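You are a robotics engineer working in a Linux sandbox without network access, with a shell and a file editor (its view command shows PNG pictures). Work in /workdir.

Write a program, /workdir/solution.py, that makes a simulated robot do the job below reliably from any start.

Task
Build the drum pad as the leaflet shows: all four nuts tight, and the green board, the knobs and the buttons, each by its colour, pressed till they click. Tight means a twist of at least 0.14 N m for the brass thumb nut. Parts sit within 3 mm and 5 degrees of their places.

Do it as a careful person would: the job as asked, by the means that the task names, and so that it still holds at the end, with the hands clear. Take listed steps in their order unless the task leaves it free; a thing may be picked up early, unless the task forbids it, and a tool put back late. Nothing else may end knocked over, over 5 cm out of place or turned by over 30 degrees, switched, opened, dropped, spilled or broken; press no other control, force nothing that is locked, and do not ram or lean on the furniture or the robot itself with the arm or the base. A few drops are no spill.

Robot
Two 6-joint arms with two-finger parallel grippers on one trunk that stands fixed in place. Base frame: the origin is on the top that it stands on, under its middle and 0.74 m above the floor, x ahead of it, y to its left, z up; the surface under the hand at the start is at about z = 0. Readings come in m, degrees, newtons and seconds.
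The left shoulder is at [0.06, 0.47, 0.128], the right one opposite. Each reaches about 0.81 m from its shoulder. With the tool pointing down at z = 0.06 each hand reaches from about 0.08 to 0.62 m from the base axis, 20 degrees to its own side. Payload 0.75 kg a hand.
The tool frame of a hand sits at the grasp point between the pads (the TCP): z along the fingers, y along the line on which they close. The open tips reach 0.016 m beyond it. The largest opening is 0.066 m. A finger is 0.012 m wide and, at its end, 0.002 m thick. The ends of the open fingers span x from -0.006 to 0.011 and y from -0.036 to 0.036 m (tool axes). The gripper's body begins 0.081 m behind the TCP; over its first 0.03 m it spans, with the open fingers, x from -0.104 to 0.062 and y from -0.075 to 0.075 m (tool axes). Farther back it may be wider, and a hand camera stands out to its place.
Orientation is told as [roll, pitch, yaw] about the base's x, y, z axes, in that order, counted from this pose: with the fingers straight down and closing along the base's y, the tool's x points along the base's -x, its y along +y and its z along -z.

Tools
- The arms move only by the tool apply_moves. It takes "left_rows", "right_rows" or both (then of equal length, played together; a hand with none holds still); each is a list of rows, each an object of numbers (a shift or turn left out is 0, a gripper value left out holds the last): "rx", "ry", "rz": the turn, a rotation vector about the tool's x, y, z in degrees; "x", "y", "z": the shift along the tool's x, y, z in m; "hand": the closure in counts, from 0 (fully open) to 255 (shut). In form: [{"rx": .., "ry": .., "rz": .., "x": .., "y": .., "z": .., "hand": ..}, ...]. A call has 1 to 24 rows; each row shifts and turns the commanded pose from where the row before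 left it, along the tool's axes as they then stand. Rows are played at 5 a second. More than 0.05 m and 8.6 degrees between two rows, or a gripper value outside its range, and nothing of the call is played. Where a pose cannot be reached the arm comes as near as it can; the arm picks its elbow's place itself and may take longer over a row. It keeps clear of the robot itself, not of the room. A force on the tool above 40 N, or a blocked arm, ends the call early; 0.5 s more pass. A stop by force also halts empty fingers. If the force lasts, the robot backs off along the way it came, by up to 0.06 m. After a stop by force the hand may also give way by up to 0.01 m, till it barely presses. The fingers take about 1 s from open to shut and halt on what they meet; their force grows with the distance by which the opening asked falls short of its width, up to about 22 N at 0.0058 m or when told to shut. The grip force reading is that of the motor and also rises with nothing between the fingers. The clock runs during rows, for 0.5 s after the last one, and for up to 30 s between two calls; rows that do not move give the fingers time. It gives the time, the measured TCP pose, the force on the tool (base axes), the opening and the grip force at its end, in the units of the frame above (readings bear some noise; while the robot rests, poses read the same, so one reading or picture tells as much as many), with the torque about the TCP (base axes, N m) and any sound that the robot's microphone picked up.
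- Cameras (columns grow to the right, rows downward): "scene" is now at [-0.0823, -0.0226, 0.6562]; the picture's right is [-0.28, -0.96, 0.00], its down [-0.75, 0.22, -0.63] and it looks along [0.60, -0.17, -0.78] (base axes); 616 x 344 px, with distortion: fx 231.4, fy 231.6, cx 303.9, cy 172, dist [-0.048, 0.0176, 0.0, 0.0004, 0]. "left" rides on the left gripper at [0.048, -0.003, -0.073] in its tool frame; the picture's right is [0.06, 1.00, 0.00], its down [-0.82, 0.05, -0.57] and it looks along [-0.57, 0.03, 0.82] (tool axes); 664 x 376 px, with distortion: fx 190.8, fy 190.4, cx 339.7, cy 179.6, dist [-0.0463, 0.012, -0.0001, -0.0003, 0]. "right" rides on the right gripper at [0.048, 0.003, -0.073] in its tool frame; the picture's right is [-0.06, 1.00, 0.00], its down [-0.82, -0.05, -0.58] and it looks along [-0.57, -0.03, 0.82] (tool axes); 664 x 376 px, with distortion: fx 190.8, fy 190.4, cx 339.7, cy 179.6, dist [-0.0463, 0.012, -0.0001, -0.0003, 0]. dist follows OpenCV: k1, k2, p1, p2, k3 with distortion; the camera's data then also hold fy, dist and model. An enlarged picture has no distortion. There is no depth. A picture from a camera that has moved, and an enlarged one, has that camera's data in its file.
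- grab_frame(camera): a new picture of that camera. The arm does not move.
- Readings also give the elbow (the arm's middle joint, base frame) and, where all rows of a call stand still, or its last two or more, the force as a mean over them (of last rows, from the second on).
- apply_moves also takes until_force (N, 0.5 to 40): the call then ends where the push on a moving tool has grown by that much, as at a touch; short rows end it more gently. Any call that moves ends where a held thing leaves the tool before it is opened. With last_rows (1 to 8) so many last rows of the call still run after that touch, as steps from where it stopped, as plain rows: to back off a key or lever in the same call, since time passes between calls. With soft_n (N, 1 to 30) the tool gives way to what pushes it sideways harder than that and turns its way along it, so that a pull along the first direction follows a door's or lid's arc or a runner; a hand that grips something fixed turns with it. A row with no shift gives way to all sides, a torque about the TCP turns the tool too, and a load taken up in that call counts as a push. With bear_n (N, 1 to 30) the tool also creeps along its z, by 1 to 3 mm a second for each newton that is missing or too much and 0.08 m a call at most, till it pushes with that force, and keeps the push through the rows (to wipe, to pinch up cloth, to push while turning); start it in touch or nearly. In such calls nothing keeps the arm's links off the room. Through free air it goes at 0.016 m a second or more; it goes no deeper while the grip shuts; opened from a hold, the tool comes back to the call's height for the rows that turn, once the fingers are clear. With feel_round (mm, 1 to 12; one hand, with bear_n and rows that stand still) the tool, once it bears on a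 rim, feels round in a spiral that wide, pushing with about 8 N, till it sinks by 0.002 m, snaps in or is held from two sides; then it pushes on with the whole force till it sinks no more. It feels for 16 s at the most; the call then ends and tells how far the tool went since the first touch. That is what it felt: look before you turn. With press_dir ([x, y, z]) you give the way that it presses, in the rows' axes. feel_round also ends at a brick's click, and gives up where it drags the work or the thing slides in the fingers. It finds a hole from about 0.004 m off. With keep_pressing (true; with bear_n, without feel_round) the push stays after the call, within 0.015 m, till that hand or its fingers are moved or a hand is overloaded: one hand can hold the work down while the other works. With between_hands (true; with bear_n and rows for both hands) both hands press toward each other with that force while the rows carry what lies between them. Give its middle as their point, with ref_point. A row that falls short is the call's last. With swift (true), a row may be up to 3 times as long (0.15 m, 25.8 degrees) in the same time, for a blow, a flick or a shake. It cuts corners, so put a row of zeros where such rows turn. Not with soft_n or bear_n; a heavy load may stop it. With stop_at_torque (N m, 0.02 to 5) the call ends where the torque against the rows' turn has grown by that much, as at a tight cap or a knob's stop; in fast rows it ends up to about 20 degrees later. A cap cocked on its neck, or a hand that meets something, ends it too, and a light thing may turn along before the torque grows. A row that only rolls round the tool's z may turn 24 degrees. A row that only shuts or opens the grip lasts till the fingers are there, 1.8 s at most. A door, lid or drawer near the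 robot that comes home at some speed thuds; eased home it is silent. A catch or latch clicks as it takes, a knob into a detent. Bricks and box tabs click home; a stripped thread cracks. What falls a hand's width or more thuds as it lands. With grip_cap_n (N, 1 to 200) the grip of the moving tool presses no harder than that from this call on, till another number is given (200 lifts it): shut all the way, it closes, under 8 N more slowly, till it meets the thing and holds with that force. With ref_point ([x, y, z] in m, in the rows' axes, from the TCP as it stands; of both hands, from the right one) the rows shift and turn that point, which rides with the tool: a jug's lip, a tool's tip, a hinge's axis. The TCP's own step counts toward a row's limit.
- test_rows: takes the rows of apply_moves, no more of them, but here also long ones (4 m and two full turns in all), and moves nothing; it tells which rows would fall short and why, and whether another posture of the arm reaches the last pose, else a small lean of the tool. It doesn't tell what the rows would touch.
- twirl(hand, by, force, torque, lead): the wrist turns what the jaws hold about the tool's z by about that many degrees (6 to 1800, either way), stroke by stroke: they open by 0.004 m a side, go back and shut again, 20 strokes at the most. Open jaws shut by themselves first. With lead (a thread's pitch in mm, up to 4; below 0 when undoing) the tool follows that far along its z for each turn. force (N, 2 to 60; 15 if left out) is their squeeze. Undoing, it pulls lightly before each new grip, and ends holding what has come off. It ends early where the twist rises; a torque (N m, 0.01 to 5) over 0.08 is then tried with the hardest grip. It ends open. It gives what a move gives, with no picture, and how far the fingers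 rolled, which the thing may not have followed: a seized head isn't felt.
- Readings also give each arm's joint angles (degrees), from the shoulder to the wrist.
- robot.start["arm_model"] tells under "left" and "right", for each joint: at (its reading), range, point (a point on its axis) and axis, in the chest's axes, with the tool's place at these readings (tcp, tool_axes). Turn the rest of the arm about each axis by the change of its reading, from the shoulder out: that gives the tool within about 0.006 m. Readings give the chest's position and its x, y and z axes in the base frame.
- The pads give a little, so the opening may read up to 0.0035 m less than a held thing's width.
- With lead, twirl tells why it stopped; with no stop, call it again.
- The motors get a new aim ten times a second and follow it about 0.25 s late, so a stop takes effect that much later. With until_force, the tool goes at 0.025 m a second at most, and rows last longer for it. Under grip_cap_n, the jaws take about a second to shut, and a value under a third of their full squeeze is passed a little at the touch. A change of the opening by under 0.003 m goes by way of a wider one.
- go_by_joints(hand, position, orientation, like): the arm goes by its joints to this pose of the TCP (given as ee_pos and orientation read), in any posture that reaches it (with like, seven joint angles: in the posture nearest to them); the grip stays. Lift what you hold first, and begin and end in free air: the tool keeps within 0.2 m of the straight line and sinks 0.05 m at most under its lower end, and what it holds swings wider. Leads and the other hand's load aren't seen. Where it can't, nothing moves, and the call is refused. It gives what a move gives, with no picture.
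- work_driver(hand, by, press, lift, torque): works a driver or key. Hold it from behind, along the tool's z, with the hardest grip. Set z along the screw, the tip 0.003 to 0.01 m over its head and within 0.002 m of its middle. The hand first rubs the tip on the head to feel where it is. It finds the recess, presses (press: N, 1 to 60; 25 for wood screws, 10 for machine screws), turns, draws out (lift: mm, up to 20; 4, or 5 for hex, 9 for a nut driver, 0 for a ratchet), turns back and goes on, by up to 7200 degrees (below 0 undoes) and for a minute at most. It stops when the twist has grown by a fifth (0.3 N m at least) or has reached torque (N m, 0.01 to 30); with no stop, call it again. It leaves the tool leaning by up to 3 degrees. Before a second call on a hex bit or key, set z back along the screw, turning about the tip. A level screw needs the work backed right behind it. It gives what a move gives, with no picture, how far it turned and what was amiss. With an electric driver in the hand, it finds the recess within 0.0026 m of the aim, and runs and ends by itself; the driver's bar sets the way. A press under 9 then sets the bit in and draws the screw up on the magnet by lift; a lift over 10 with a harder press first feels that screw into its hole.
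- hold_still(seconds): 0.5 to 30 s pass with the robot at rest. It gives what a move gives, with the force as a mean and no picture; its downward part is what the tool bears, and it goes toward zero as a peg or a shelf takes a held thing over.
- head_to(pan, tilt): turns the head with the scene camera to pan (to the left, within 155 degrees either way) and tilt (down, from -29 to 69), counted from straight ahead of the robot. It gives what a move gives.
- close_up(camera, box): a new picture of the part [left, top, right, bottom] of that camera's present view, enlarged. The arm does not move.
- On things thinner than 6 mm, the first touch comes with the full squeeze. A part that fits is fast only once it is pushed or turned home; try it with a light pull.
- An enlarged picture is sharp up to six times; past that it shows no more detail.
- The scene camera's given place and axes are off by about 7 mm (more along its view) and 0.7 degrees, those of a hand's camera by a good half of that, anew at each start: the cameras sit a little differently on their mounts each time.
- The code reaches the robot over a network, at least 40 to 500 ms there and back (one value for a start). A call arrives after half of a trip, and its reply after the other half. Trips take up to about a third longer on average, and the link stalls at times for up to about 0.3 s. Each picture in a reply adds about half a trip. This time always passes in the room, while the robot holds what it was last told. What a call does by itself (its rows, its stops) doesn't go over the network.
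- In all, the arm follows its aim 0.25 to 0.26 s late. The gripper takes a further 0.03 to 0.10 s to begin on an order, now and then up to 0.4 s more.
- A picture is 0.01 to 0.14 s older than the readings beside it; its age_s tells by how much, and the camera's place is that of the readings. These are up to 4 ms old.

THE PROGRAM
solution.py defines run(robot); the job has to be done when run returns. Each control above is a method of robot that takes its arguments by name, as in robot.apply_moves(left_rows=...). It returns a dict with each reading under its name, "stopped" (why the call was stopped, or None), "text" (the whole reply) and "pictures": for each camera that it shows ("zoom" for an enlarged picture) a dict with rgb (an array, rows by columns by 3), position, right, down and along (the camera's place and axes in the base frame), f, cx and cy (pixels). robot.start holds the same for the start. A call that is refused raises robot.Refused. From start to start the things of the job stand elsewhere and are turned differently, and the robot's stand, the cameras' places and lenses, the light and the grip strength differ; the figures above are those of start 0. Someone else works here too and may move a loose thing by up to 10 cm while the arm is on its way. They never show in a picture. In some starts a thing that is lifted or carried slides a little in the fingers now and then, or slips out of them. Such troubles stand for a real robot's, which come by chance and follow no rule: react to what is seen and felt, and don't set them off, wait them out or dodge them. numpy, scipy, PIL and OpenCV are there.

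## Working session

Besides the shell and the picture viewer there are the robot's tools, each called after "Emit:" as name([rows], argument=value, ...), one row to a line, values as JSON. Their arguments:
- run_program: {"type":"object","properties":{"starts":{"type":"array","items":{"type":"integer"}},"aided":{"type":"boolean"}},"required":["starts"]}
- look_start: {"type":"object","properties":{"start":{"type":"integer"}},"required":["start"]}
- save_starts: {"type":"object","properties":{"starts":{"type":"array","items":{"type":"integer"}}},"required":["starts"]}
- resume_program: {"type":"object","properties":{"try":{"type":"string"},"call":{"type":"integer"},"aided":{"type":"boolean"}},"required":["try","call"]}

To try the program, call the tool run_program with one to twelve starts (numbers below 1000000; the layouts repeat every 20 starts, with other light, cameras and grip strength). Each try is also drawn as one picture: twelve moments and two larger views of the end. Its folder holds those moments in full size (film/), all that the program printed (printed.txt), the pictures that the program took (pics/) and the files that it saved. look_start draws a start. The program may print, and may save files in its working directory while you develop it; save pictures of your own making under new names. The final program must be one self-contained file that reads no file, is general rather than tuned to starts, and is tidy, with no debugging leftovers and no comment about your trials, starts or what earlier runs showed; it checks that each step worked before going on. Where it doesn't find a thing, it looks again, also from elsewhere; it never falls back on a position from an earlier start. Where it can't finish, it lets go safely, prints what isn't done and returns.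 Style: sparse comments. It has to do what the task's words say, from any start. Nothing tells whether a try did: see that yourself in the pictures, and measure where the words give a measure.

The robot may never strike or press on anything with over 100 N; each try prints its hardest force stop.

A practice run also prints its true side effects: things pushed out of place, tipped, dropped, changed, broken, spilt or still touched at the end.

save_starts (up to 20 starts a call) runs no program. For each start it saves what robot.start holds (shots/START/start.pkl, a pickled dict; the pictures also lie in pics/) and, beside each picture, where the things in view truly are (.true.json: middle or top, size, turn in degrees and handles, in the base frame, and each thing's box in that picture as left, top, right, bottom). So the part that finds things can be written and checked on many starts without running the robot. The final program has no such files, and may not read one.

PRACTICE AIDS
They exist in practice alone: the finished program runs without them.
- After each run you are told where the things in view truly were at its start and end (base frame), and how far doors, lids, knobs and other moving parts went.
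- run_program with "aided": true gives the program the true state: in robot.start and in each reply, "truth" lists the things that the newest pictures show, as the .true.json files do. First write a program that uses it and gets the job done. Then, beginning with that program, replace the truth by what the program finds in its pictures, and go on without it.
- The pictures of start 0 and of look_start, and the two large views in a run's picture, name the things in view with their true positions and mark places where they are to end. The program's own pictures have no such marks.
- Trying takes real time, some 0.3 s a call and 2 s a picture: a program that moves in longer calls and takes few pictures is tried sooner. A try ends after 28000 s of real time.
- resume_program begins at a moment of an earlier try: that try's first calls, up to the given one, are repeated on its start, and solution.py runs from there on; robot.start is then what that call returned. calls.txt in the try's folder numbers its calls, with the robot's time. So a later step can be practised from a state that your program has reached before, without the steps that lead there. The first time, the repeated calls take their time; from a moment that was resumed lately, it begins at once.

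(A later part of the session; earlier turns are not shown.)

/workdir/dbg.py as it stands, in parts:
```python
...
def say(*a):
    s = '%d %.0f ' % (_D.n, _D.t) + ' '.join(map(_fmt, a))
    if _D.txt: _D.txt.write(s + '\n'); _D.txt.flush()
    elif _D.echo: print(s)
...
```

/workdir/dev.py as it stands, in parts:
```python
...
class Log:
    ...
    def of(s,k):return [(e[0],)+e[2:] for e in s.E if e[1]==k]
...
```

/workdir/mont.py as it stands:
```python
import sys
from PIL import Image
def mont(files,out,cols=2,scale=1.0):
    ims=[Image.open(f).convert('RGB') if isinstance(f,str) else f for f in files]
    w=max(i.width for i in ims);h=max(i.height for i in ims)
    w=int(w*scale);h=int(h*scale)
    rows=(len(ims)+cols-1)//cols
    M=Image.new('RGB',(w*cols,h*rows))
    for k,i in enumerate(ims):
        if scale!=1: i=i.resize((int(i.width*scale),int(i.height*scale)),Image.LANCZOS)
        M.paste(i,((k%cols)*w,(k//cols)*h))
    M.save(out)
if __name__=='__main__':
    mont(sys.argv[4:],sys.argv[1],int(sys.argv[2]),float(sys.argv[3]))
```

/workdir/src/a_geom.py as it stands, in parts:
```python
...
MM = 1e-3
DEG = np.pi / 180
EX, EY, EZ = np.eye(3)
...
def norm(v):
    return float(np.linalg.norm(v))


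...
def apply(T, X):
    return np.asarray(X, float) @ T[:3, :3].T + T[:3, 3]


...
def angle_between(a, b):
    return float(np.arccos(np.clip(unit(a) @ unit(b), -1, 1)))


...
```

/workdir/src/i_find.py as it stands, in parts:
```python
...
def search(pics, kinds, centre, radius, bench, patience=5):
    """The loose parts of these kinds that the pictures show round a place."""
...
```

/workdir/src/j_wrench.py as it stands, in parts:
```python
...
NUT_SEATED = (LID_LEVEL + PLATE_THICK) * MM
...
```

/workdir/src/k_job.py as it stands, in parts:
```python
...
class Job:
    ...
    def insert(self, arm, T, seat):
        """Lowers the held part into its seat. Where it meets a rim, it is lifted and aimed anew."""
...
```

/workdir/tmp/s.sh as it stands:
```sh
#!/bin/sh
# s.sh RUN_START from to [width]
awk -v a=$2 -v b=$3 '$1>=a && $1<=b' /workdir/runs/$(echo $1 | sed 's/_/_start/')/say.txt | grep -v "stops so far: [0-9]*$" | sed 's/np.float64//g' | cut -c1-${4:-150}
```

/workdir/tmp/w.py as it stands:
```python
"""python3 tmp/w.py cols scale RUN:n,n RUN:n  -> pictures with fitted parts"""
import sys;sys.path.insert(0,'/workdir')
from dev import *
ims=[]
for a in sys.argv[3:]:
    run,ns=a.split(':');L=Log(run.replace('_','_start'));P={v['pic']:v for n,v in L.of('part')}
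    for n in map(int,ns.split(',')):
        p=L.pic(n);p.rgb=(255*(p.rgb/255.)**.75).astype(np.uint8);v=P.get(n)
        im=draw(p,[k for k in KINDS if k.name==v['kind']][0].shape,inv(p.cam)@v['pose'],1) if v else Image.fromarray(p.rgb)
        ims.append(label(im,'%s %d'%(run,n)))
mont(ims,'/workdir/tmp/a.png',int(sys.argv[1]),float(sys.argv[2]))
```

View /workdir/tmp/a.png

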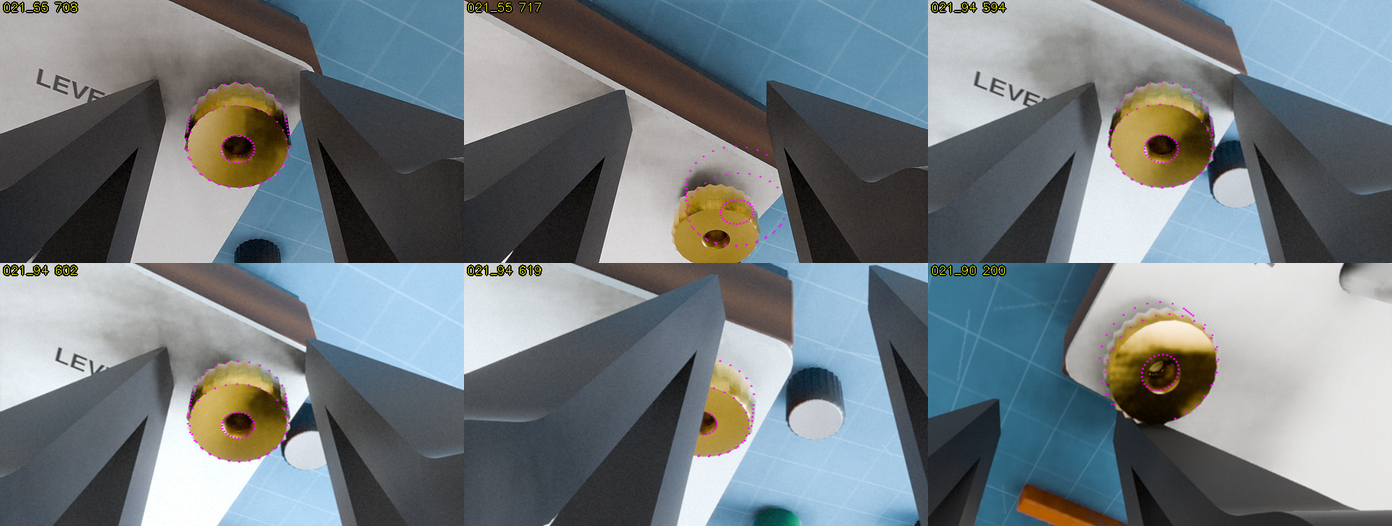

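```bash
cd /workdir && cat > tmp/c3.py <<'EOF'
"""lowest fingertip over the plate in each wind-back, and how far the plate moved"""
import sys;sys.path.insert(0,'/workdir')
from dev import *
R=[]
for r in sorted(glob.glob('/workdir/runs/'+sys.argv[1])):
    L=Log(os.path.basename(r));M=dict(L.of('move'));last=None;prev=None
    for n,(name,k,rep) in L.calls.items():
        t=[t for t in rep.get('truth') or [] if t['name']=='top plate']
        p=np.r_[np.array(t[0]['centre'][:2])/MM,t[0]['yaw']] if t else last
        rows=k.get('left_rows') or k.get('right_rows') or [];rz=sum(x.get('rz',0) for x in rows)
        if rows and rz<-60 and all(abs(x.get('x',0))+abs(x.get('y',0))<1e-6 for x in rows) and n in M and prev is not None:
            T=prev['pose'];lean=angle_between(T[:3,2],-EZ)
            low=apply(T,(0,0,.016))[2]-np.sin(lean)*.0195-NUT_SEATED
            R.append((low/MM,lean/DEG,np.abs(p-last).sum(),norm(M[n]['pose'][:2,3]-T[:2,3])/MM,r[-2:],n))
        last=p
        if n in M:prev=M[n]
A=np.array([x[:4] for x in R])
for lo in range(-6,9):
    s=(A[:,0]>=lo)&(A[:,0]<lo+1)
    if s.any():print(lo,s.sum(),'lean %.1f'%A[s,1].mean(),'plate moved mean %.1f max %.1f'%(A[s,2].mean(),A[s,2].max()),'hand moved mean %.1f max %.1f'%(A[s,3].mean(),A[s,3].max()))
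EOF
python3 tmp/c3.py '021*'; tmp/s.sh 021_90 190 345 150 | grep -v ">"
```

```text
-2 4 lean 7.1 plate moved mean 0.0 max 0.0 hand moved mean 8.8 max 15.7
-1 78 lean 3.7 plate moved mean 1.7 max 26.0 hand moved mean 7.5 max 33.1
0 114 lean 2.6 plate moved mean 0.4 max 7.0 hand moved mean 2.2 max 30.7
1 43 lean 1.7 plate moved mean 0.1 max 3.0 hand moved mean 1.2 max 6.0
2 43 lean 1.1 plate moved mean 0.3 max 7.0 hand moved mean 1.8 max 26.8
3 28 lean 0.9 plate moved mean 0.0 max 0.0 hand moved mean 0.8 max 1.5
4 6 lean 2.0 plate moved mean 0.5 max 3.0 hand moved mean 1.1 max 3.6
5 1 lean 4.0 plate moved mean 0.0 max 0.0 hand moved mean 1.1 max 1.1
192 314 nut 0.57 [64.3 85.2 61.5] 0.15 ERR[-0.7 0.2 0.0] tilt 0/0 foot 61
193 316   creep [-0.5 0.6 1.9] miss [0.2 -0.5 3.2]
194 317   creep [-0.2 0.5 -3.2] miss [0.1 -0.2 -0.4]
197 324   turn 315.63 twist 0.069 20.70 [0.1 -0.3 7.2] 157.14 TRUE[65.0 85.0 67.0] yaw -98 tilt 0
200 329 nut 0.38 [70.1 78.5 64.0] 0.11 ERR[1.1 -0.5 3.5] tilt 0/0 foot 61
201 333   creep [-7.5 -29.7 8.3] miss [14.7 24.5 -5.6]
202 335   creep [-14.7 -24.5 5.6] miss [15.5 23.9 -5.1]
203 336   creep [-15.5 -23.9 5.1] miss [15.5 23.8 -5.1]
204 338 TROUBLE the fingers missed the nut
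204 338 ===== back left nut 1
208 345 case 0.79 [5.4 -7.7 0.0 -0.0 -0.0 -4.8]
214 345 note
214 345 ===== placed back left nut
216 356 look left 1.57 0.82 194.70 [-0.1 -0.1 -0.3 0.1 0.0 -0.1] True
217 356 nut 0.61 [76.9 71.7 60.5] 0.00 ERR[-0.1 0.7 0.0] tilt 0/0 foot 61
219 361   creep [0.5 1.6 -3.7] miss [-1.0 -1.1 -0.7]
220 363   creep [1.0 1.1 0.7] miss [-0.6 -0.7 -0.6]
221 364   creep [0.6 0.7 0.6] miss [0.8 1.4 -0.4]
224 372   turn 306.27 twist 0.095 20.70 [1.5 -0.6 8.4] 157.40 TRUE[77.0 72.0 67.0] yaw -39 tilt 0
227 378 nut 0.50 [79.9 67.0 60.1] 0.06 ERR[-1.1 -0.0 -0.4] tilt 0/0 foot 60
228 382   creep [-13.7 -29.0 4.6] miss [23.8 24.4 1.8]
229 386   creep [-23.8 -24.4 -1.8] miss [24.6 20.8 2.2]
230 388 STOPPED stopped in row 10 (left hand): the arm was blocked (hand on something outside); the commanded pose is now the measured one stops so fa
230 388 TROUBLE the left arm met something
230 388 ===== back left nut 2
235 398 case 0.83 [5.6 -10.1 0.0 -0.0 -0.0 -6.8]
241 398 note
241 398 ===== placed back left nut
243 408 look left 1.56 0.80 184.77 [-0.3 -0.0 -0.4 0.0 0.0 0.1] True
244 408 nut 0.59 [79.7 66.8 59.9] 0.04 ERR[-0.3 -0.2 -0.6] tilt 0/0 foot 60
246 413   creep [0.4 1.0 -2.0] miss [0.5 -1.3 1.3]
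247 414   creep [-0.5 1.3 -1.3] miss [-0.5 -0.0 -0.3]
250 419 STOPPED stopped in row 4 (left hand): the torque grew by the amount asked; the commanded pose is now the measured one stops so far: 1 | stoppe
250 419   turn 306.78 twist -0.129 21.50 [1.3 0.2 10.0] -79.99 TRUE[80.0 67.0 66.0] yaw -133 tilt 0
254 423 nut 0.66 [80.2 67.3 59.5] 0.13 ERR[0.2 0.3 -0.0] tilt 0/0 foot 60
255 425   creep [2.1 1.8 -2.3] miss [-2.1 -2.4 1.3]
256 427   creep [2.1 2.4 -1.3] miss [-2.1 -2.3 1.3]
257 428   creep [2.1 2.3 -1.3] miss [-2.1 -2.3 1.4]
260 432   turn 9.00 twist 0.097 21.80 [2.9 0.8 11.4] -50.35 TRUE[80.0 67.0 66.0] yaw -141 tilt 0
261 433   turn 9.00 twist 0.082 21.50 [3.2 0.2 11.0] -41.13 TRUE[80.0 67.0 66.0] yaw -150 tilt 0
262 434   turn 9.00 twist 0.074 21.50 [3.1 0.1 10.8] -32.28 TRUE[80.0 67.0 66.0] yaw -158 tilt 0
263 435   turn 9.00 twist 0.065 21.10 [3.1 0.3 10.3] -23.27 TRUE[80.0 67.0 66.0] yaw -166 tilt 0
266 439 nut 0.56 [82.3 63.8 59.6] 0.03 ERR[-1.7 -0.2 0.1] tilt 0/0 foot 60
267 443   creep [-15.5 -28.5 1.7] miss [23.1 27.9 -1.7]
268 447   creep [-23.1 -27.9 1.7] miss [26.2 22.4 -0.9]
269 450 STOPPED stopped in row 12 (left hand): the arm was blocked (hand on something outside); the commanded pose is now the measured one stops so fa
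269 450 TROUBLE the left arm met something
269 450 ===== back left nut 3
274 460 case 0.83 [7.3 -11.6 0.0 -0.0 -0.0 -7.7]
280 460 note
280 460 ===== placed back left nut
282 470 look left 1.54 0.81 184.54 [-0.0 0.0 0.0 0.0 0.0 0.0] True
283 470 nut 0.51 [82.9 63.8 59.1] 0.08 ERR[-1.1 -0.2 -0.4] tilt 0/0 foot 60
285 475   creep [0.7 0.6 -3.1] miss [-0.1 -0.9 1.1]
286 476   creep [0.1 0.9 -1.1] miss [-0.1 -0.6 0.2]
289 480 STOPPED stopped in row 5 (left hand): the torque grew by the amount asked; the commanded pose is now the measured one stops so far: 2 | stoppe
289 480   turn 306.75 twist -0.094 21.50 [-2.1 0.5 11.5] -78.01 TRUE[84.0 64.0 66.0] yaw 18 tilt 0
293 484 nut 0.72 [83.6 63.3 59.2] 0.14 ERR[-0.5 -0.7 -0.3] tilt 0/0 foot 59
294 487   creep [5.6 2.7 -1.9] miss [-0.5 -0.3 1.9]
295 488   creep [0.5 0.3 -1.9] miss [0.3 -1.1 1.7]
296 490   creep [-0.3 1.1 -1.7] miss [0.3 -1.0 1.6]
299 493   turn 9.00 twist 0.086 21.80 [3.6 -0.2 11.2] -50.84 TRUE[84.0 64.0 66.0] yaw 9 tilt 0
300 494   turn 9.00 twist 0.109 21.80 [3.7 -0.5 11.1] -41.84 TRUE[84.0 64.0 66.0] yaw 0 tilt 0
301 495   turn 9.00 twist 0.121 21.80 [3.4 -0.5 11.0] -32.79 TRUE[84.0 64.0 66.0] yaw -8 tilt 0
302 496   turn 9.00 twist 0.085 21.50 [2.8 -0.1 10.7] -23.72 TRUE[84.0 64.0 66.0] yaw -15 tilt 0
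305 500 nut 0.69 [87.9 58.4 58.9] 0.11 ERR[-1.1 -0.6 -0.6] tilt 0/0 foot 59
306 504   creep [-10.3 -26.5 1.7] miss [16.8 25.0 -1.8]
307 508   creep [-16.8 -25.0 1.8] miss [19.0 18.0 -1.3]
308 511   creep [-19.0 -18.0 1.3] miss [-2.5 -7.8 0.1]
311 514 STOPPED stopped in row 3 (left hand): the torque grew by the amount asked; the commanded pose is now the measured one stops so far: 2 | stoppe
311 514   turn 322.44 twist -0.034 16.60 [0.3 6.2 9.8] -143.86 TRUE[97.0 44.0 66.0] yaw -63 tilt 0
315 518 nut 0.71 [96.6 43.4 59.2] 0.06 ERR[-0.4 -0.6 -0.3] tilt 0/0 foot 59
316 520   creep [-10.5 -26.9 -1.7] miss [10.4 27.0 1.6]
317 522   creep [-10.4 -27.0 -1.6] miss [10.4 27.0 1.6]
318 523   creep [-10.4 -27.0 -1.6] miss [10.4 27.0 1.6]
319 524 TROUBLE the fingers missed the nut
319 524 ===== back left nut 4
323 533 case 0.83 [12.3 -21.0 0.0 -0.0 -0.0 -13.9]
329 533 note
329 533 ===== placed back left nut
329 533 TROUBLE the nut is out of reach
329 533 ===== back left nut 5
330 533 case 0.84 [12.3 -21.0 0.0 -0.0 -0.0 -13.9]
336 533 note
336 533 ===== placed back left nut
336 533 TROUBLE the nut is out of reach
336 533 ===== back left nut 6
337 533 case 0.84 [12.3 -21.0 0.0 -0.0 -0.0 -13.9]
343 533 note
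343 533 ===== placed back left nut
343 533 TROUBLE the nut is out of reach
344 533 case 0.84 [12.3 -21.0 0.0 -0.0 -0.0 -13.9]
```

```bash
cd /workdir && tmp/s.sh 021_81 276 345 165 | grep -v "  >" | grep -v "look left"
```

```text
277 406 case 0.84 [-0.1 1.5 0.0 0.0 -0.0 -0.2]
277 406 ===== front left nut 0
277 406 grip nut 2.07 ('left', 0, 10, (-0.0), (0.0), 0.012) [-77.6 29.1 96.2 -7.5 47.6 0.7]
280 411 note
280 411 examine nut 0.78 [-216.1 -5.0 6.5] 0.04 ERR[-0.1 0.0 -0.5] tilt 0/0 foot 0 False
280 411 grip nut 0.14 ('left', 0, 10, (-0.0), (0.0), 0.012) [-78.3 28.7 96.6 -5.4 47.0 -1.3]
282 416   creep [-0.5 1.0 -0.9] miss [0.2 -0.1 -0.2]
283 418 closed 20.60 [0.3 1.2 -0.4 0.6 0.0 0.2]
285 420 hold 0.81 0.84 [-0.5 0.1 0.2 0.1 -0.6 -0.0] [1.3 0.1 12.1] 20.60 ERR[-0.3 0.0 -1.1] tilt 0/0 foot 40
285 420 way in 0.01 [-54.1 18.9 98.1 -4.9 56.8 -4.2]
288 422 hold 0.61 0.66 [-0.9 0.0 1.2 0.1 -1.7 -0.0] [0.6 0.1 13.2] 20.60 ERR[1.0 -0.6 -1.2] tilt 1/1 foot 81
290 426   creep [0.2 -0.0 -2.4] miss [0.3 -0.6 0.2]
291 427   creep [-0.3 0.6 -0.2] miss [-0.1 -0.1 0.1]
292 427 aimed [-0.1 -0.1 5.4 -0.1 -0.3 0.1] ERR[1.0 -0.4 -1.6] tilt 0/2 foot 69
293 429   creep [0.1 0.1 -4.2] miss [-0.2 -0.0 1.0]
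293 429   at [-0.2 -0.0 2.1] 1.15 [1.0 -2.4 3.5]
294 430   creep [0.2 0.0 -4.6] miss [-0.2 -0.3 4.5]
294 430   at [-0.2 -0.3 2.0] -2.50 [-3.1 4.5 4.9]
297 432 hold 0.66 0.68 [-0.1 -0.0 0.1 0.0 -0.1 -0.0] [0.6 0.1 13.3] 20.60 ERR[0.8 -0.6 -2.1] tilt 0/2 foot 80
299 435   creep [-0.3 -0.6 -2.2] miss [-0.2 -0.1 0.9]
300 436   creep [0.2 0.1 -0.9] miss [0.0 -0.4 -0.8]
301 438   creep [-0.0 0.4 0.8] miss [-0.1 -0.1 -1.1]
302 439   creep [0.1 0.1 1.1] miss [-0.7 0.8 -1.3]
303 439 aimed [-0.7 0.8 4.0 0.2 0.3 0.1] ERR[0.4 -1.5 -2.0] tilt 0/3 foot 67
304 441   creep [0.7 -0.8 -2.8] miss [-0.3 -0.0 0.7]
304 441   at [-0.3 -0.0 1.9] 1.15 [-2.6 2.3 2.5]
305 442   creep [0.3 0.0 -4.4] miss [0.1 -0.3 4.4]
305 442   at [0.1 -0.3 1.9] -2.50 [-5.2 5.8 7.0]
308 445 seated 0.35 0.12 [-1.4 7.8 -7.1 0.8 -0.2 -0.0] ERR[0.7 1.4 -6.1] tilt 0/47 foot 55
308 445 TROUBLE the front left nut isn't in its place
308 445 ===== front left nut 1
312 452 case 0.84 [-0.1 1.5 0.0 0.0 -0.0 -0.2]
318 452 note
318 452 grip nut 2.52 ('left', 0, 15, (-0.0), (0.5), 0.012) [-69.1 31.5 91.5 -2.4 42.3 -3.8]
321 460 note
321 460 examine nut 0.71 [-127.9 -27.9 15.9] 0.09 ERR[0.1 0.1 -0.1] tilt 0/0 foot 9 True
321 460 grip nut 0.65 ('left', 0, 15, (-0.0), (0.5), 0.012) [-68.2 32.3 89.5 -5.4 45.5 -1.2]
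323 465   creep [-0.9 -0.2 -2.4] miss [0.7 0.1 -0.8]
324 466 closed 20.60 [-0.1 -0.6 -0.9 -0.1 0.2 0.4]
326 468 hold 0.76 0.78 [-0.3 0.0 0.6 -0.1 -0.5 0.0] [3.0 0.0 11.6] 20.60 ERR[0.0 -0.7 -0.6] tilt 0/0 foot 50
326 468 way in 0.49 [-54.1 16.0 102.9 -4.6 49.2 -4.6]
329 471 hold 0.68 0.69 [-0.2 -0.0 0.3 0.0 -0.2 -0.0] [2.8 0.0 11.9] 20.60 ERR[0.6 -0.1 -0.3] tilt 0/0 foot 83
331 475   creep [-2.1 0.2 -6.3] miss [3.2 -3.3 5.9]
332 477   creep [-3.2 3.3 -5.9] miss [1.6 -0.9 5.6]
333 478   creep [-1.6 0.9 -5.6] miss [2.1 -1.8 4.5]
334 480   creep [-2.1 1.8 -4.5] miss [2.5 -2.1 3.2]
335 480 aimed [2.5 -2.1 8.5 -2.5 -2.1 0.1] ERR[0.4 -0.1 -2.5] tilt 3/15 foot 70
336 482   creep [-2.5 2.1 -7.3] miss [-4.3 5.1 -9.8]
336 482   at [-4.3 5.1 -8.6] 1.15 [0.7 0.9 14.5]
337 483   creep [4.3 -5.1 6.1] miss [-4.5 5.0 -6.1]
337 483   at [-4.5 5.0 -8.6] -2.50 [-6.5 10.5 18.8]
340 486 seated 0.07 0.08 [-4.2 3.3 -3.4 0.5 0.0 -0.0] ERR[2.0 -3.0 -1.4] tilt 0/40 foot 53
340 486 TROUBLE the front left nut isn't in its place
340 486 ===== front left nut 2
344 493 case 0.84 [-0.0 1.4 0.0 0.0 -0.0 -0.2]
```

```bash
cd /workdir && tmp/s.sh 021_81 276 445 165 | grep  "look left"; python3 tmp/w.py 3 0.7 021_81:287,288,292,303,308,335 
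```

```text
279 411 look left 1.82 0.91 21.11 [0.4 0.1 0.6 0.1 0.2 0.1] False
287 422 look left 1.60 0.82 169.07 [0.2 -0.0 -0.0 -0.0 0.1 0.2] True
296 432 look left 1.55 0.84 176.87 [0.0 0.1 0.0 0.1 -0.0 0.0] True
320 460 look left 1.62 0.86 123.07 [-0.1 -0.1 -0.1 -0.0 0.1 -0.1] True
328 471 look left 1.56 0.84 159.93 [-0.2 0.3 -0.4 0.0 0.1 -0.0] True
352 500 look left 1.57 0.71 244.08 [-0.0 -1.1 0.3 -0.0 0.1 0.1] True
361 512 look left 1.55 0.76 159.24 [0.3 0.3 -0.0 0.0 -0.1 0.1] True
385 540 look left 1.57 0.67 225.12 [-0.4 -0.1 0.5 -0.1 0.2 0.1] True
392 549 look left 1.55 0.76 159.24 [0.1 0.1 0.1 -0.0 0.0 0.1] True
415 576 look left 1.55 0.72 237.80 [0.1 -0.3 0.3 0.0 0.2 -0.1] True
428 590 look left 1.55 0.73 241.36 [0.3 0.0 0.3 0.0 0.1 -0.0] True
441 605 look left 1.54 0.73 239.45 [0.1 -0.1 0.2 0.0 0.1 -0.1] True
```

View /workdir/tmp/a.png

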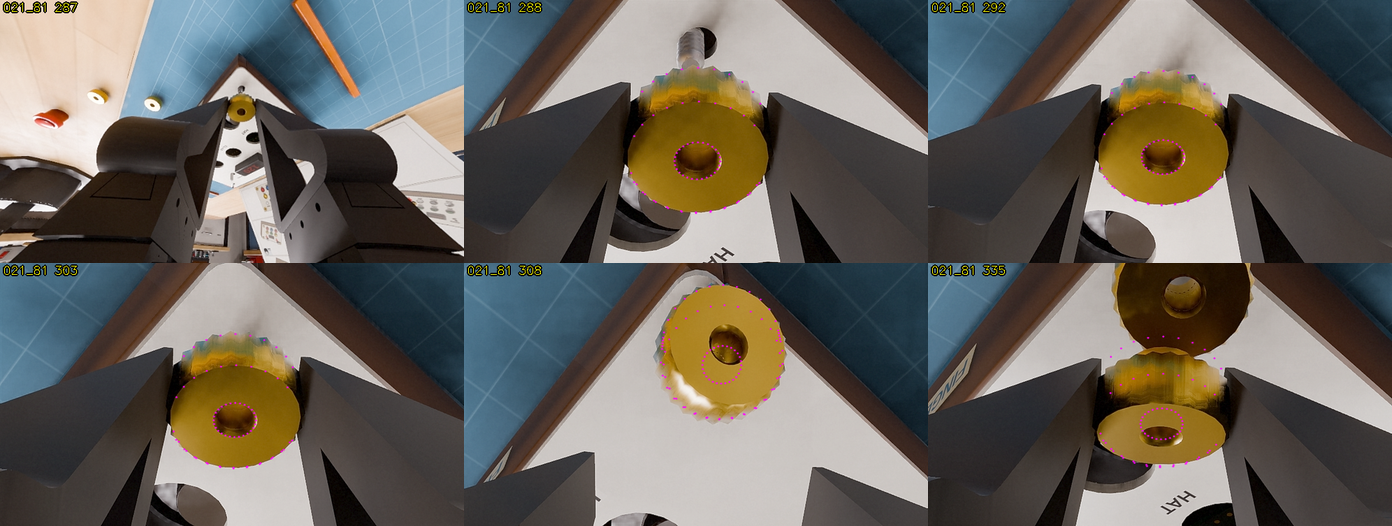

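```bash
cd /workdir && cat > tmp/e1.py <<'EOF'
"""per insertion: errors at examine / hold / aimed, and the heights reached"""
import sys,glob,re,numpy as np
def vec(s):return np.array(list(map(float,s.split())))
want=sys.argv[2]
for r in sorted(glob.glob('/workdir/runs/'+sys.argv[1])):
    cur=None;out=[]
    for l in open(r+'/say.txt'):
        m=re.match(r'(\d+) \d+ ===== (.*)',l)
        if m:
            if cur and want in cur and len(out)>0:print(r[-3:],cur[:16].ljust(16),' '.join(out))
            cur=m[2];out=[];continue
        e=re.search(r'ERR\[(.*?)\]',l);w=l.split()[2] if len(l.split())>2 else ''
        f=lambda v:','.join('%.1f'%x for x in v)
        if w=='examine' and e:out=['E%.1f'%vec(e[1])[2]]
        if w=='hold' and e:
            d=vec(re.search(r'\[(.*?)\]',l)[1]);out.append('H(%.1f,%.1f)%.1f'%(d[0],d[2],vec(e[1])[2]))
        if w=='aimed':out.append('A['+(f(vec(e[1])) if e else '')+']');out.append('')
        if w=='at':out[-1]='>%.1f'%vec(re.search(r'\[(.*?)\]',l)[1])[2]
        if w=='TROUBLE' and out:out.append('TROUBLE')
EOF
python3 tmp/e1.py '021*' nut | cut -c1-230
```

```text
t55 back left nut 0  E-0.4 H(-0.4,1.0)-0.0 H(-0.3,0.6)-0.3 A[0.6,-0.5,-0.5] >1.9
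t55 front left nut 0 E-0.8 H(-0.3,0.4)-0.4 H(-0.1,0.0)-0.2 A[-0.1,0.3,-1.2] >2.3 H(-0.8,1.1)-2.2 A[1.3,-1.7,-1.8] >-1.4
t55 front right nut  E-0.4 H(-0.4,0.3)-0.2 H(-0.1,0.2)-0.6 A[0.0,0.1,-0.8] >2.7 H(0.2,3.5)-1.7 A[0.5,1.3,-0.9] >0.2
t55 back right nut 0 E-0.3 H(-0.6,0.5)-0.9 H(-0.2,0.4)-1.0 A[-0.2,1.0,-0.7] >2.9 H(-0.1,0.1)-0.6 A[-0.1,1.2,-0.4] >2.8 H(-0.2,0.3)-1.3 A[0.3,0.9,-0.4] >2.9 H(-0.0,0.0)-1.0 A[0.6,1.0,-0.2] >-0.2
t80 back left nut 0  E-0.4 H(-0.4,0.4)-0.1 H(-0.4,0.7)0.1 A[0.6,-0.4,0.3] >0.1
t80 front left nut 0 E-0.1 H(-0.1,0.1)-0.3 H(-0.2,0.3)-0.4 A[-0.1,0.7,-0.0] >0.4
t80 front right nut  E-0.2 H(-0.5,0.8)-0.7 H(-0.1,0.1)-0.7 A[-0.3,0.4,-0.8] >-0.0
t80 back right nut 0 E-0.3 H(-0.7,0.6)0.2 H(-0.3,0.5)-0.2 A[0.2,1.0,-0.5] >-0.3
t81 back left nut 0  E-0.2 H(-0.6,0.6)-0.2 H(-0.1,0.3)0.1 A[-0.3,-0.2,-0.5] >5.9 H(-0.2,0.3)-0.8 A[0.7,-0.3,-0.1] >0.2
t81 front left nut 0 E-0.5 H(-0.5,0.2)-1.1 H(-0.9,1.2)-1.2 A[1.0,-0.4,-1.6] >2.0 H(-0.1,0.1)-2.1 A[0.4,-1.5,-2.0] >1.9 TROUBLE
t81 front left nut 1 E-0.1 H(-0.3,0.6)-0.6 H(-0.2,0.3)-0.3 A[0.4,-0.1,-2.5] >-8.6 TROUBLE
t81 front left nut 2 E-0.3 H(-0.5,0.8)-0.3 H(-0.2,0.3)-0.3 A[0.8,-0.8,-2.7] >-0.8 TROUBLE
t81 front left nut 3 E-0.3 H(-0.1,0.6)-0.5 H(-0.2,0.2)-0.6 A[0.1,-0.7,-0.9] >2.0 TROUBLE
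t81 front left nut 4 E-6.1 TROUBLE
t81 front left nut 5 E-5.5 TROUBLE
t82 back left nut 0  E-0.5 H(-0.1,0.1)0.0 H(-0.1,0.2)-0.5 A[0.6,-0.6,-0.7] >0.1
t82 front left nut 0 E-0.6 H(0.1,0.3)-1.1 H(-0.2,0.1)-0.3 A[0.0,-0.0,-0.5] >3.1 H(0.1,-0.1)0.3 A[0.1,-0.3,-0.6] >0.1
t82 front right nut  E-0.2 H(-0.1,0.8)-0.5 H(-0.1,0.2)-0.4 A[0.3,-0.1,-0.1] >-0.7
t82 back right nut 0 E-0.0 H(-0.4,0.5)-0.1 H(-0.2,0.5)-0.3 A[0.2,0.7,-0.4] >0.4
t83 back left nut 0  E-0.6 H(-0.2,0.3)-1.1 H(-0.2,0.3)0.6 A[0.3,0.1,0.3] >0.5
t83 front left nut 0 E-0.5 H(-0.6,0.5)-0.7 H(-0.2,0.2)-0.6 A[0.4,-0.2,-0.8] >-0.4
t83 front right nut  E-8.3 TROUBLE
t83 front right nut  E-5.9 H(-1.5,1.5)-6.8 H(0.5,-0.8)-6.7 A[-0.2,1.8,-6.4] >-1.0 TROUBLE
t83 front right nut  E-0.6 H(-0.2,-0.1)-0.5 H(-0.0,-0.1)0.2 A[0.6,0.7,-2.8] >1.3 TROUBLE
t83 front right nut  E-1.0 H(-0.2,-0.4)-1.5 H(0.0,-0.1)-1.0 A[-0.2,1.2,-1.0] >2.6 H(0.0,-0.0)-2.2 A[-0.1,1.2,-0.6] >3.3 H(0.3,-0.1)-1.3 A[0.0,1.4,-1.1] >3.6 H(-0.4,0.7)-1.9 A[0.4,2.0,-1.0] >7.0 H(0.1,-0.2)-1.4 A[1.0,1.7,-1.1] >2.6
t83 front right nut  E23.4 TROUBLE
t84 back left nut 0  E-0.2 H(-0.9,0.8)-0.4 H(-0.2,0.4)0.3 A[0.6,-0.7,0.4] >0.5
t84 front left nut 0 E-0.3 H(-1.0,1.0)-0.5 H(-0.0,-0.1)-0.2 A[-0.5,0.8,-0.4] >0.1
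t84 front right nut  E-1.2 H(-0.0,0.2)-0.5 H(-0.2,0.1)-0.7 A[-0.4,0.7,-0.2] >-0.3
t84 back right nut 0 E-0.5 H(0.2,0.4)0.0 H(0.1,0.2)-0.6 A[-0.2,1.0,-0.4] >0.3
t86 back left nut 0  E-0.0 H(-0.1,0.2)-0.6 H(-0.3,0.6)0.1 A[1.0,-0.2,-0.2] >3.2 H(-0.1,0.1)-0.3 A[1.1,-0.1,-0.5] >-0.0
t86 front left nut 0 E-0.3 H(0.0,-0.5)0.8 H(0.1,-0.0)0.1 A[-0.2,-1.0,-0.8] >-0.1
t86 front right nut  E-0.6 H(-0.2,0.2)-0.6 H(-0.2,0.2)-0.6 A[-0.4,-0.3,-1.1] >2.7 H(-0.0,-0.0)-0.5 A[0.7,-0.2,-0.9] >3.0 H(-0.1,0.2)-1.3 A[0.5,-0.3,-1.0] >2.5 H(0.0,-0.1)-0.9 A[0.3,-0.3,-1.2] >2.8 H(0.0,-0.0)-0.3 A[-0.2,-1.1,-0.7]
t86 front right nut  E-0.4 H(-0.1,0.2)-0.1 H(-0.1,0.1)-1.0 A[0.2,-1.0,-0.9] >3.0 H(-0.1,0.1)-1.0 A[-0.1,-0.2,-0.2] >2.9 H(-0.1,0.1)-0.5 A[-0.0,-0.9,-0.6] >-0.3
t86 back right nut 0 E-0.4 H(-0.1,0.5)-0.5 H(-0.2,0.4)-0.6 A[0.4,0.9,-0.2] >2.7 H(-0.3,0.4)-0.7 A[-0.0,0.7,-1.4] >2.3 H(-0.1,0.1)-0.8 A[0.4,0.7,-0.9] >-0.9
t87 back left nut 0  E-0.7 H(-1.4,1.6)-1.8 H(-0.1,0.3)-1.1 A[1.1,-0.9,-1.3] >0.3
t87 front left nut 0 E0.0 H(0.1,-0.3)0.4 H(-0.7,1.2)-0.9 A[0.7,-0.2,-1.0] >-0.5
t87 front right nut  E-0.1 H(-0.4,-0.2)0.4 H(-0.1,0.1)-0.1 A[-0.0,-0.3,-0.3] >0.3
t87 back right nut 0 E-0.7 H(-0.6,0.3)-0.9 H(-0.0,0.1)0.3 A[0.2,0.3,-0.1] >0.4
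t88 back left nut 0  E-0.2 H(-0.1,0.0)-0.2 H(-0.3,0.5)-0.7 A[0.5,-0.3,0.0] >0.3
t88 front left nut 0 E-0.2 H(0.1,0.2)-0.4 H(-0.2,0.2)-0.9 A[0.5,0.1,-0.1] >-0.0
t88 front right nut  E0.0 H(-0.2,0.5)0.5 H(-0.2,0.3)-0.4 A[-0.3,-0.0,-0.1] >2.8 H(-0.1,0.2)-1.2 A[-0.1,0.3,-1.0] >2.9 H(-0.1,0.2)-0.5 A[0.1,-0.8,-0.5] >2.0 H(-0.0,0.0)-1.1 A[0.3,-0.1,-0.2] >2.9 H(0.1,-0.1)-0.8 A[-0.2,0.0,-0.1] >3.
t88 front right nut  E-0.2 H(-0.2,0.6)-0.3 H(-0.2,0.2)-0.2 A[-1.0,0.8,-0.2] >2.9 H(-0.1,0.2)-1.4 A[-0.6,1.0,-0.3] >2.8 H(0.3,-0.1)-1.7 A[0.3,1.0,-0.5] >-0.2
t88 back right nut 0 E-0.2 H(-0.4,0.7)-0.6 H(-0.1,0.3)-0.8 A[-0.1,0.0,-0.1] >2.9 H(-0.2,0.3)-0.9 A[0.6,0.3,0.0] >3.1 H(-0.0,0.0)-0.5 A[-0.2,0.6,-0.7] >-0.2
t90 back left nut 0  E-0.4 H(-0.1,0.4)-0.5 H(-0.1,0.3)0.2 A[0.2,-0.5,0.4] >0.1
t91 back left nut 0  E-0.2 H(-0.2,0.6)-0.2 H(-0.1,0.3)0.3 A[0.5,-0.4,-0.0] >0.3
t91 front left nut 0 E-0.5 H(0.1,0.4)-0.5 H(-0.2,0.4)-0.1 A[-0.8,0.9,-0.3] >0.1
t91 front right nut  E-0.4 H(-0.3,0.9)-0.9 H(0.0,-0.1)-0.1 A[-0.4,0.7,-0.2] >2.7 H(0.6,-0.1)-0.4 A[0.5,0.9,-0.1] >3.0 H(-0.0,0.1)-0.6 A[0.1,1.0,-0.4] >3.0 H(0.0,-0.1)-0.0 A[0.2,1.0,-0.0] >-0.1
t91 back right nut 0 E-0.2 H(-0.1,-0.2)-0.3 H(-0.3,0.5)-0.2 A[0.4,0.6,-0.3] >-0.1
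t94 back left nut 0  E-0.5 H(-0.2,-0.1)-0.6 H(-1.4,2.0)-1.2 A[0.4,-1.3,-1.7] >-1.6
t94 front left nut 0 E-0.2 H(-1.3,1.0)-0.7 H(-0.2,0.5)-0.9 A[0.0,-0.8,-1.7] >-1.2
t94 front right nut  E-0.1 H(-0.3,0.4)0.3 H(-0.0,-0.1)0.0 A[0.2,-0.4,0.3] >0.1
t94 back right nut 0 E-0.6 H(-0.5,0.6)-0.3 H(-0.3,0.5)-0.2 A[-0.1,0.6,-0.6] >2.8 H(-0.1,0.1)-1.1 A[0.4,1.3,-0.4] >2.9 H(-0.0,0.0)-0.4 A[0.3,1.3,-0.7] >2.8 H(-0.1,0.2)-0.5 A[0.6,0.7,-1.3] >2.5 H(-0.0,-0.0)-0.6 A[0.0,1.6,-0.8] >-0.5
```

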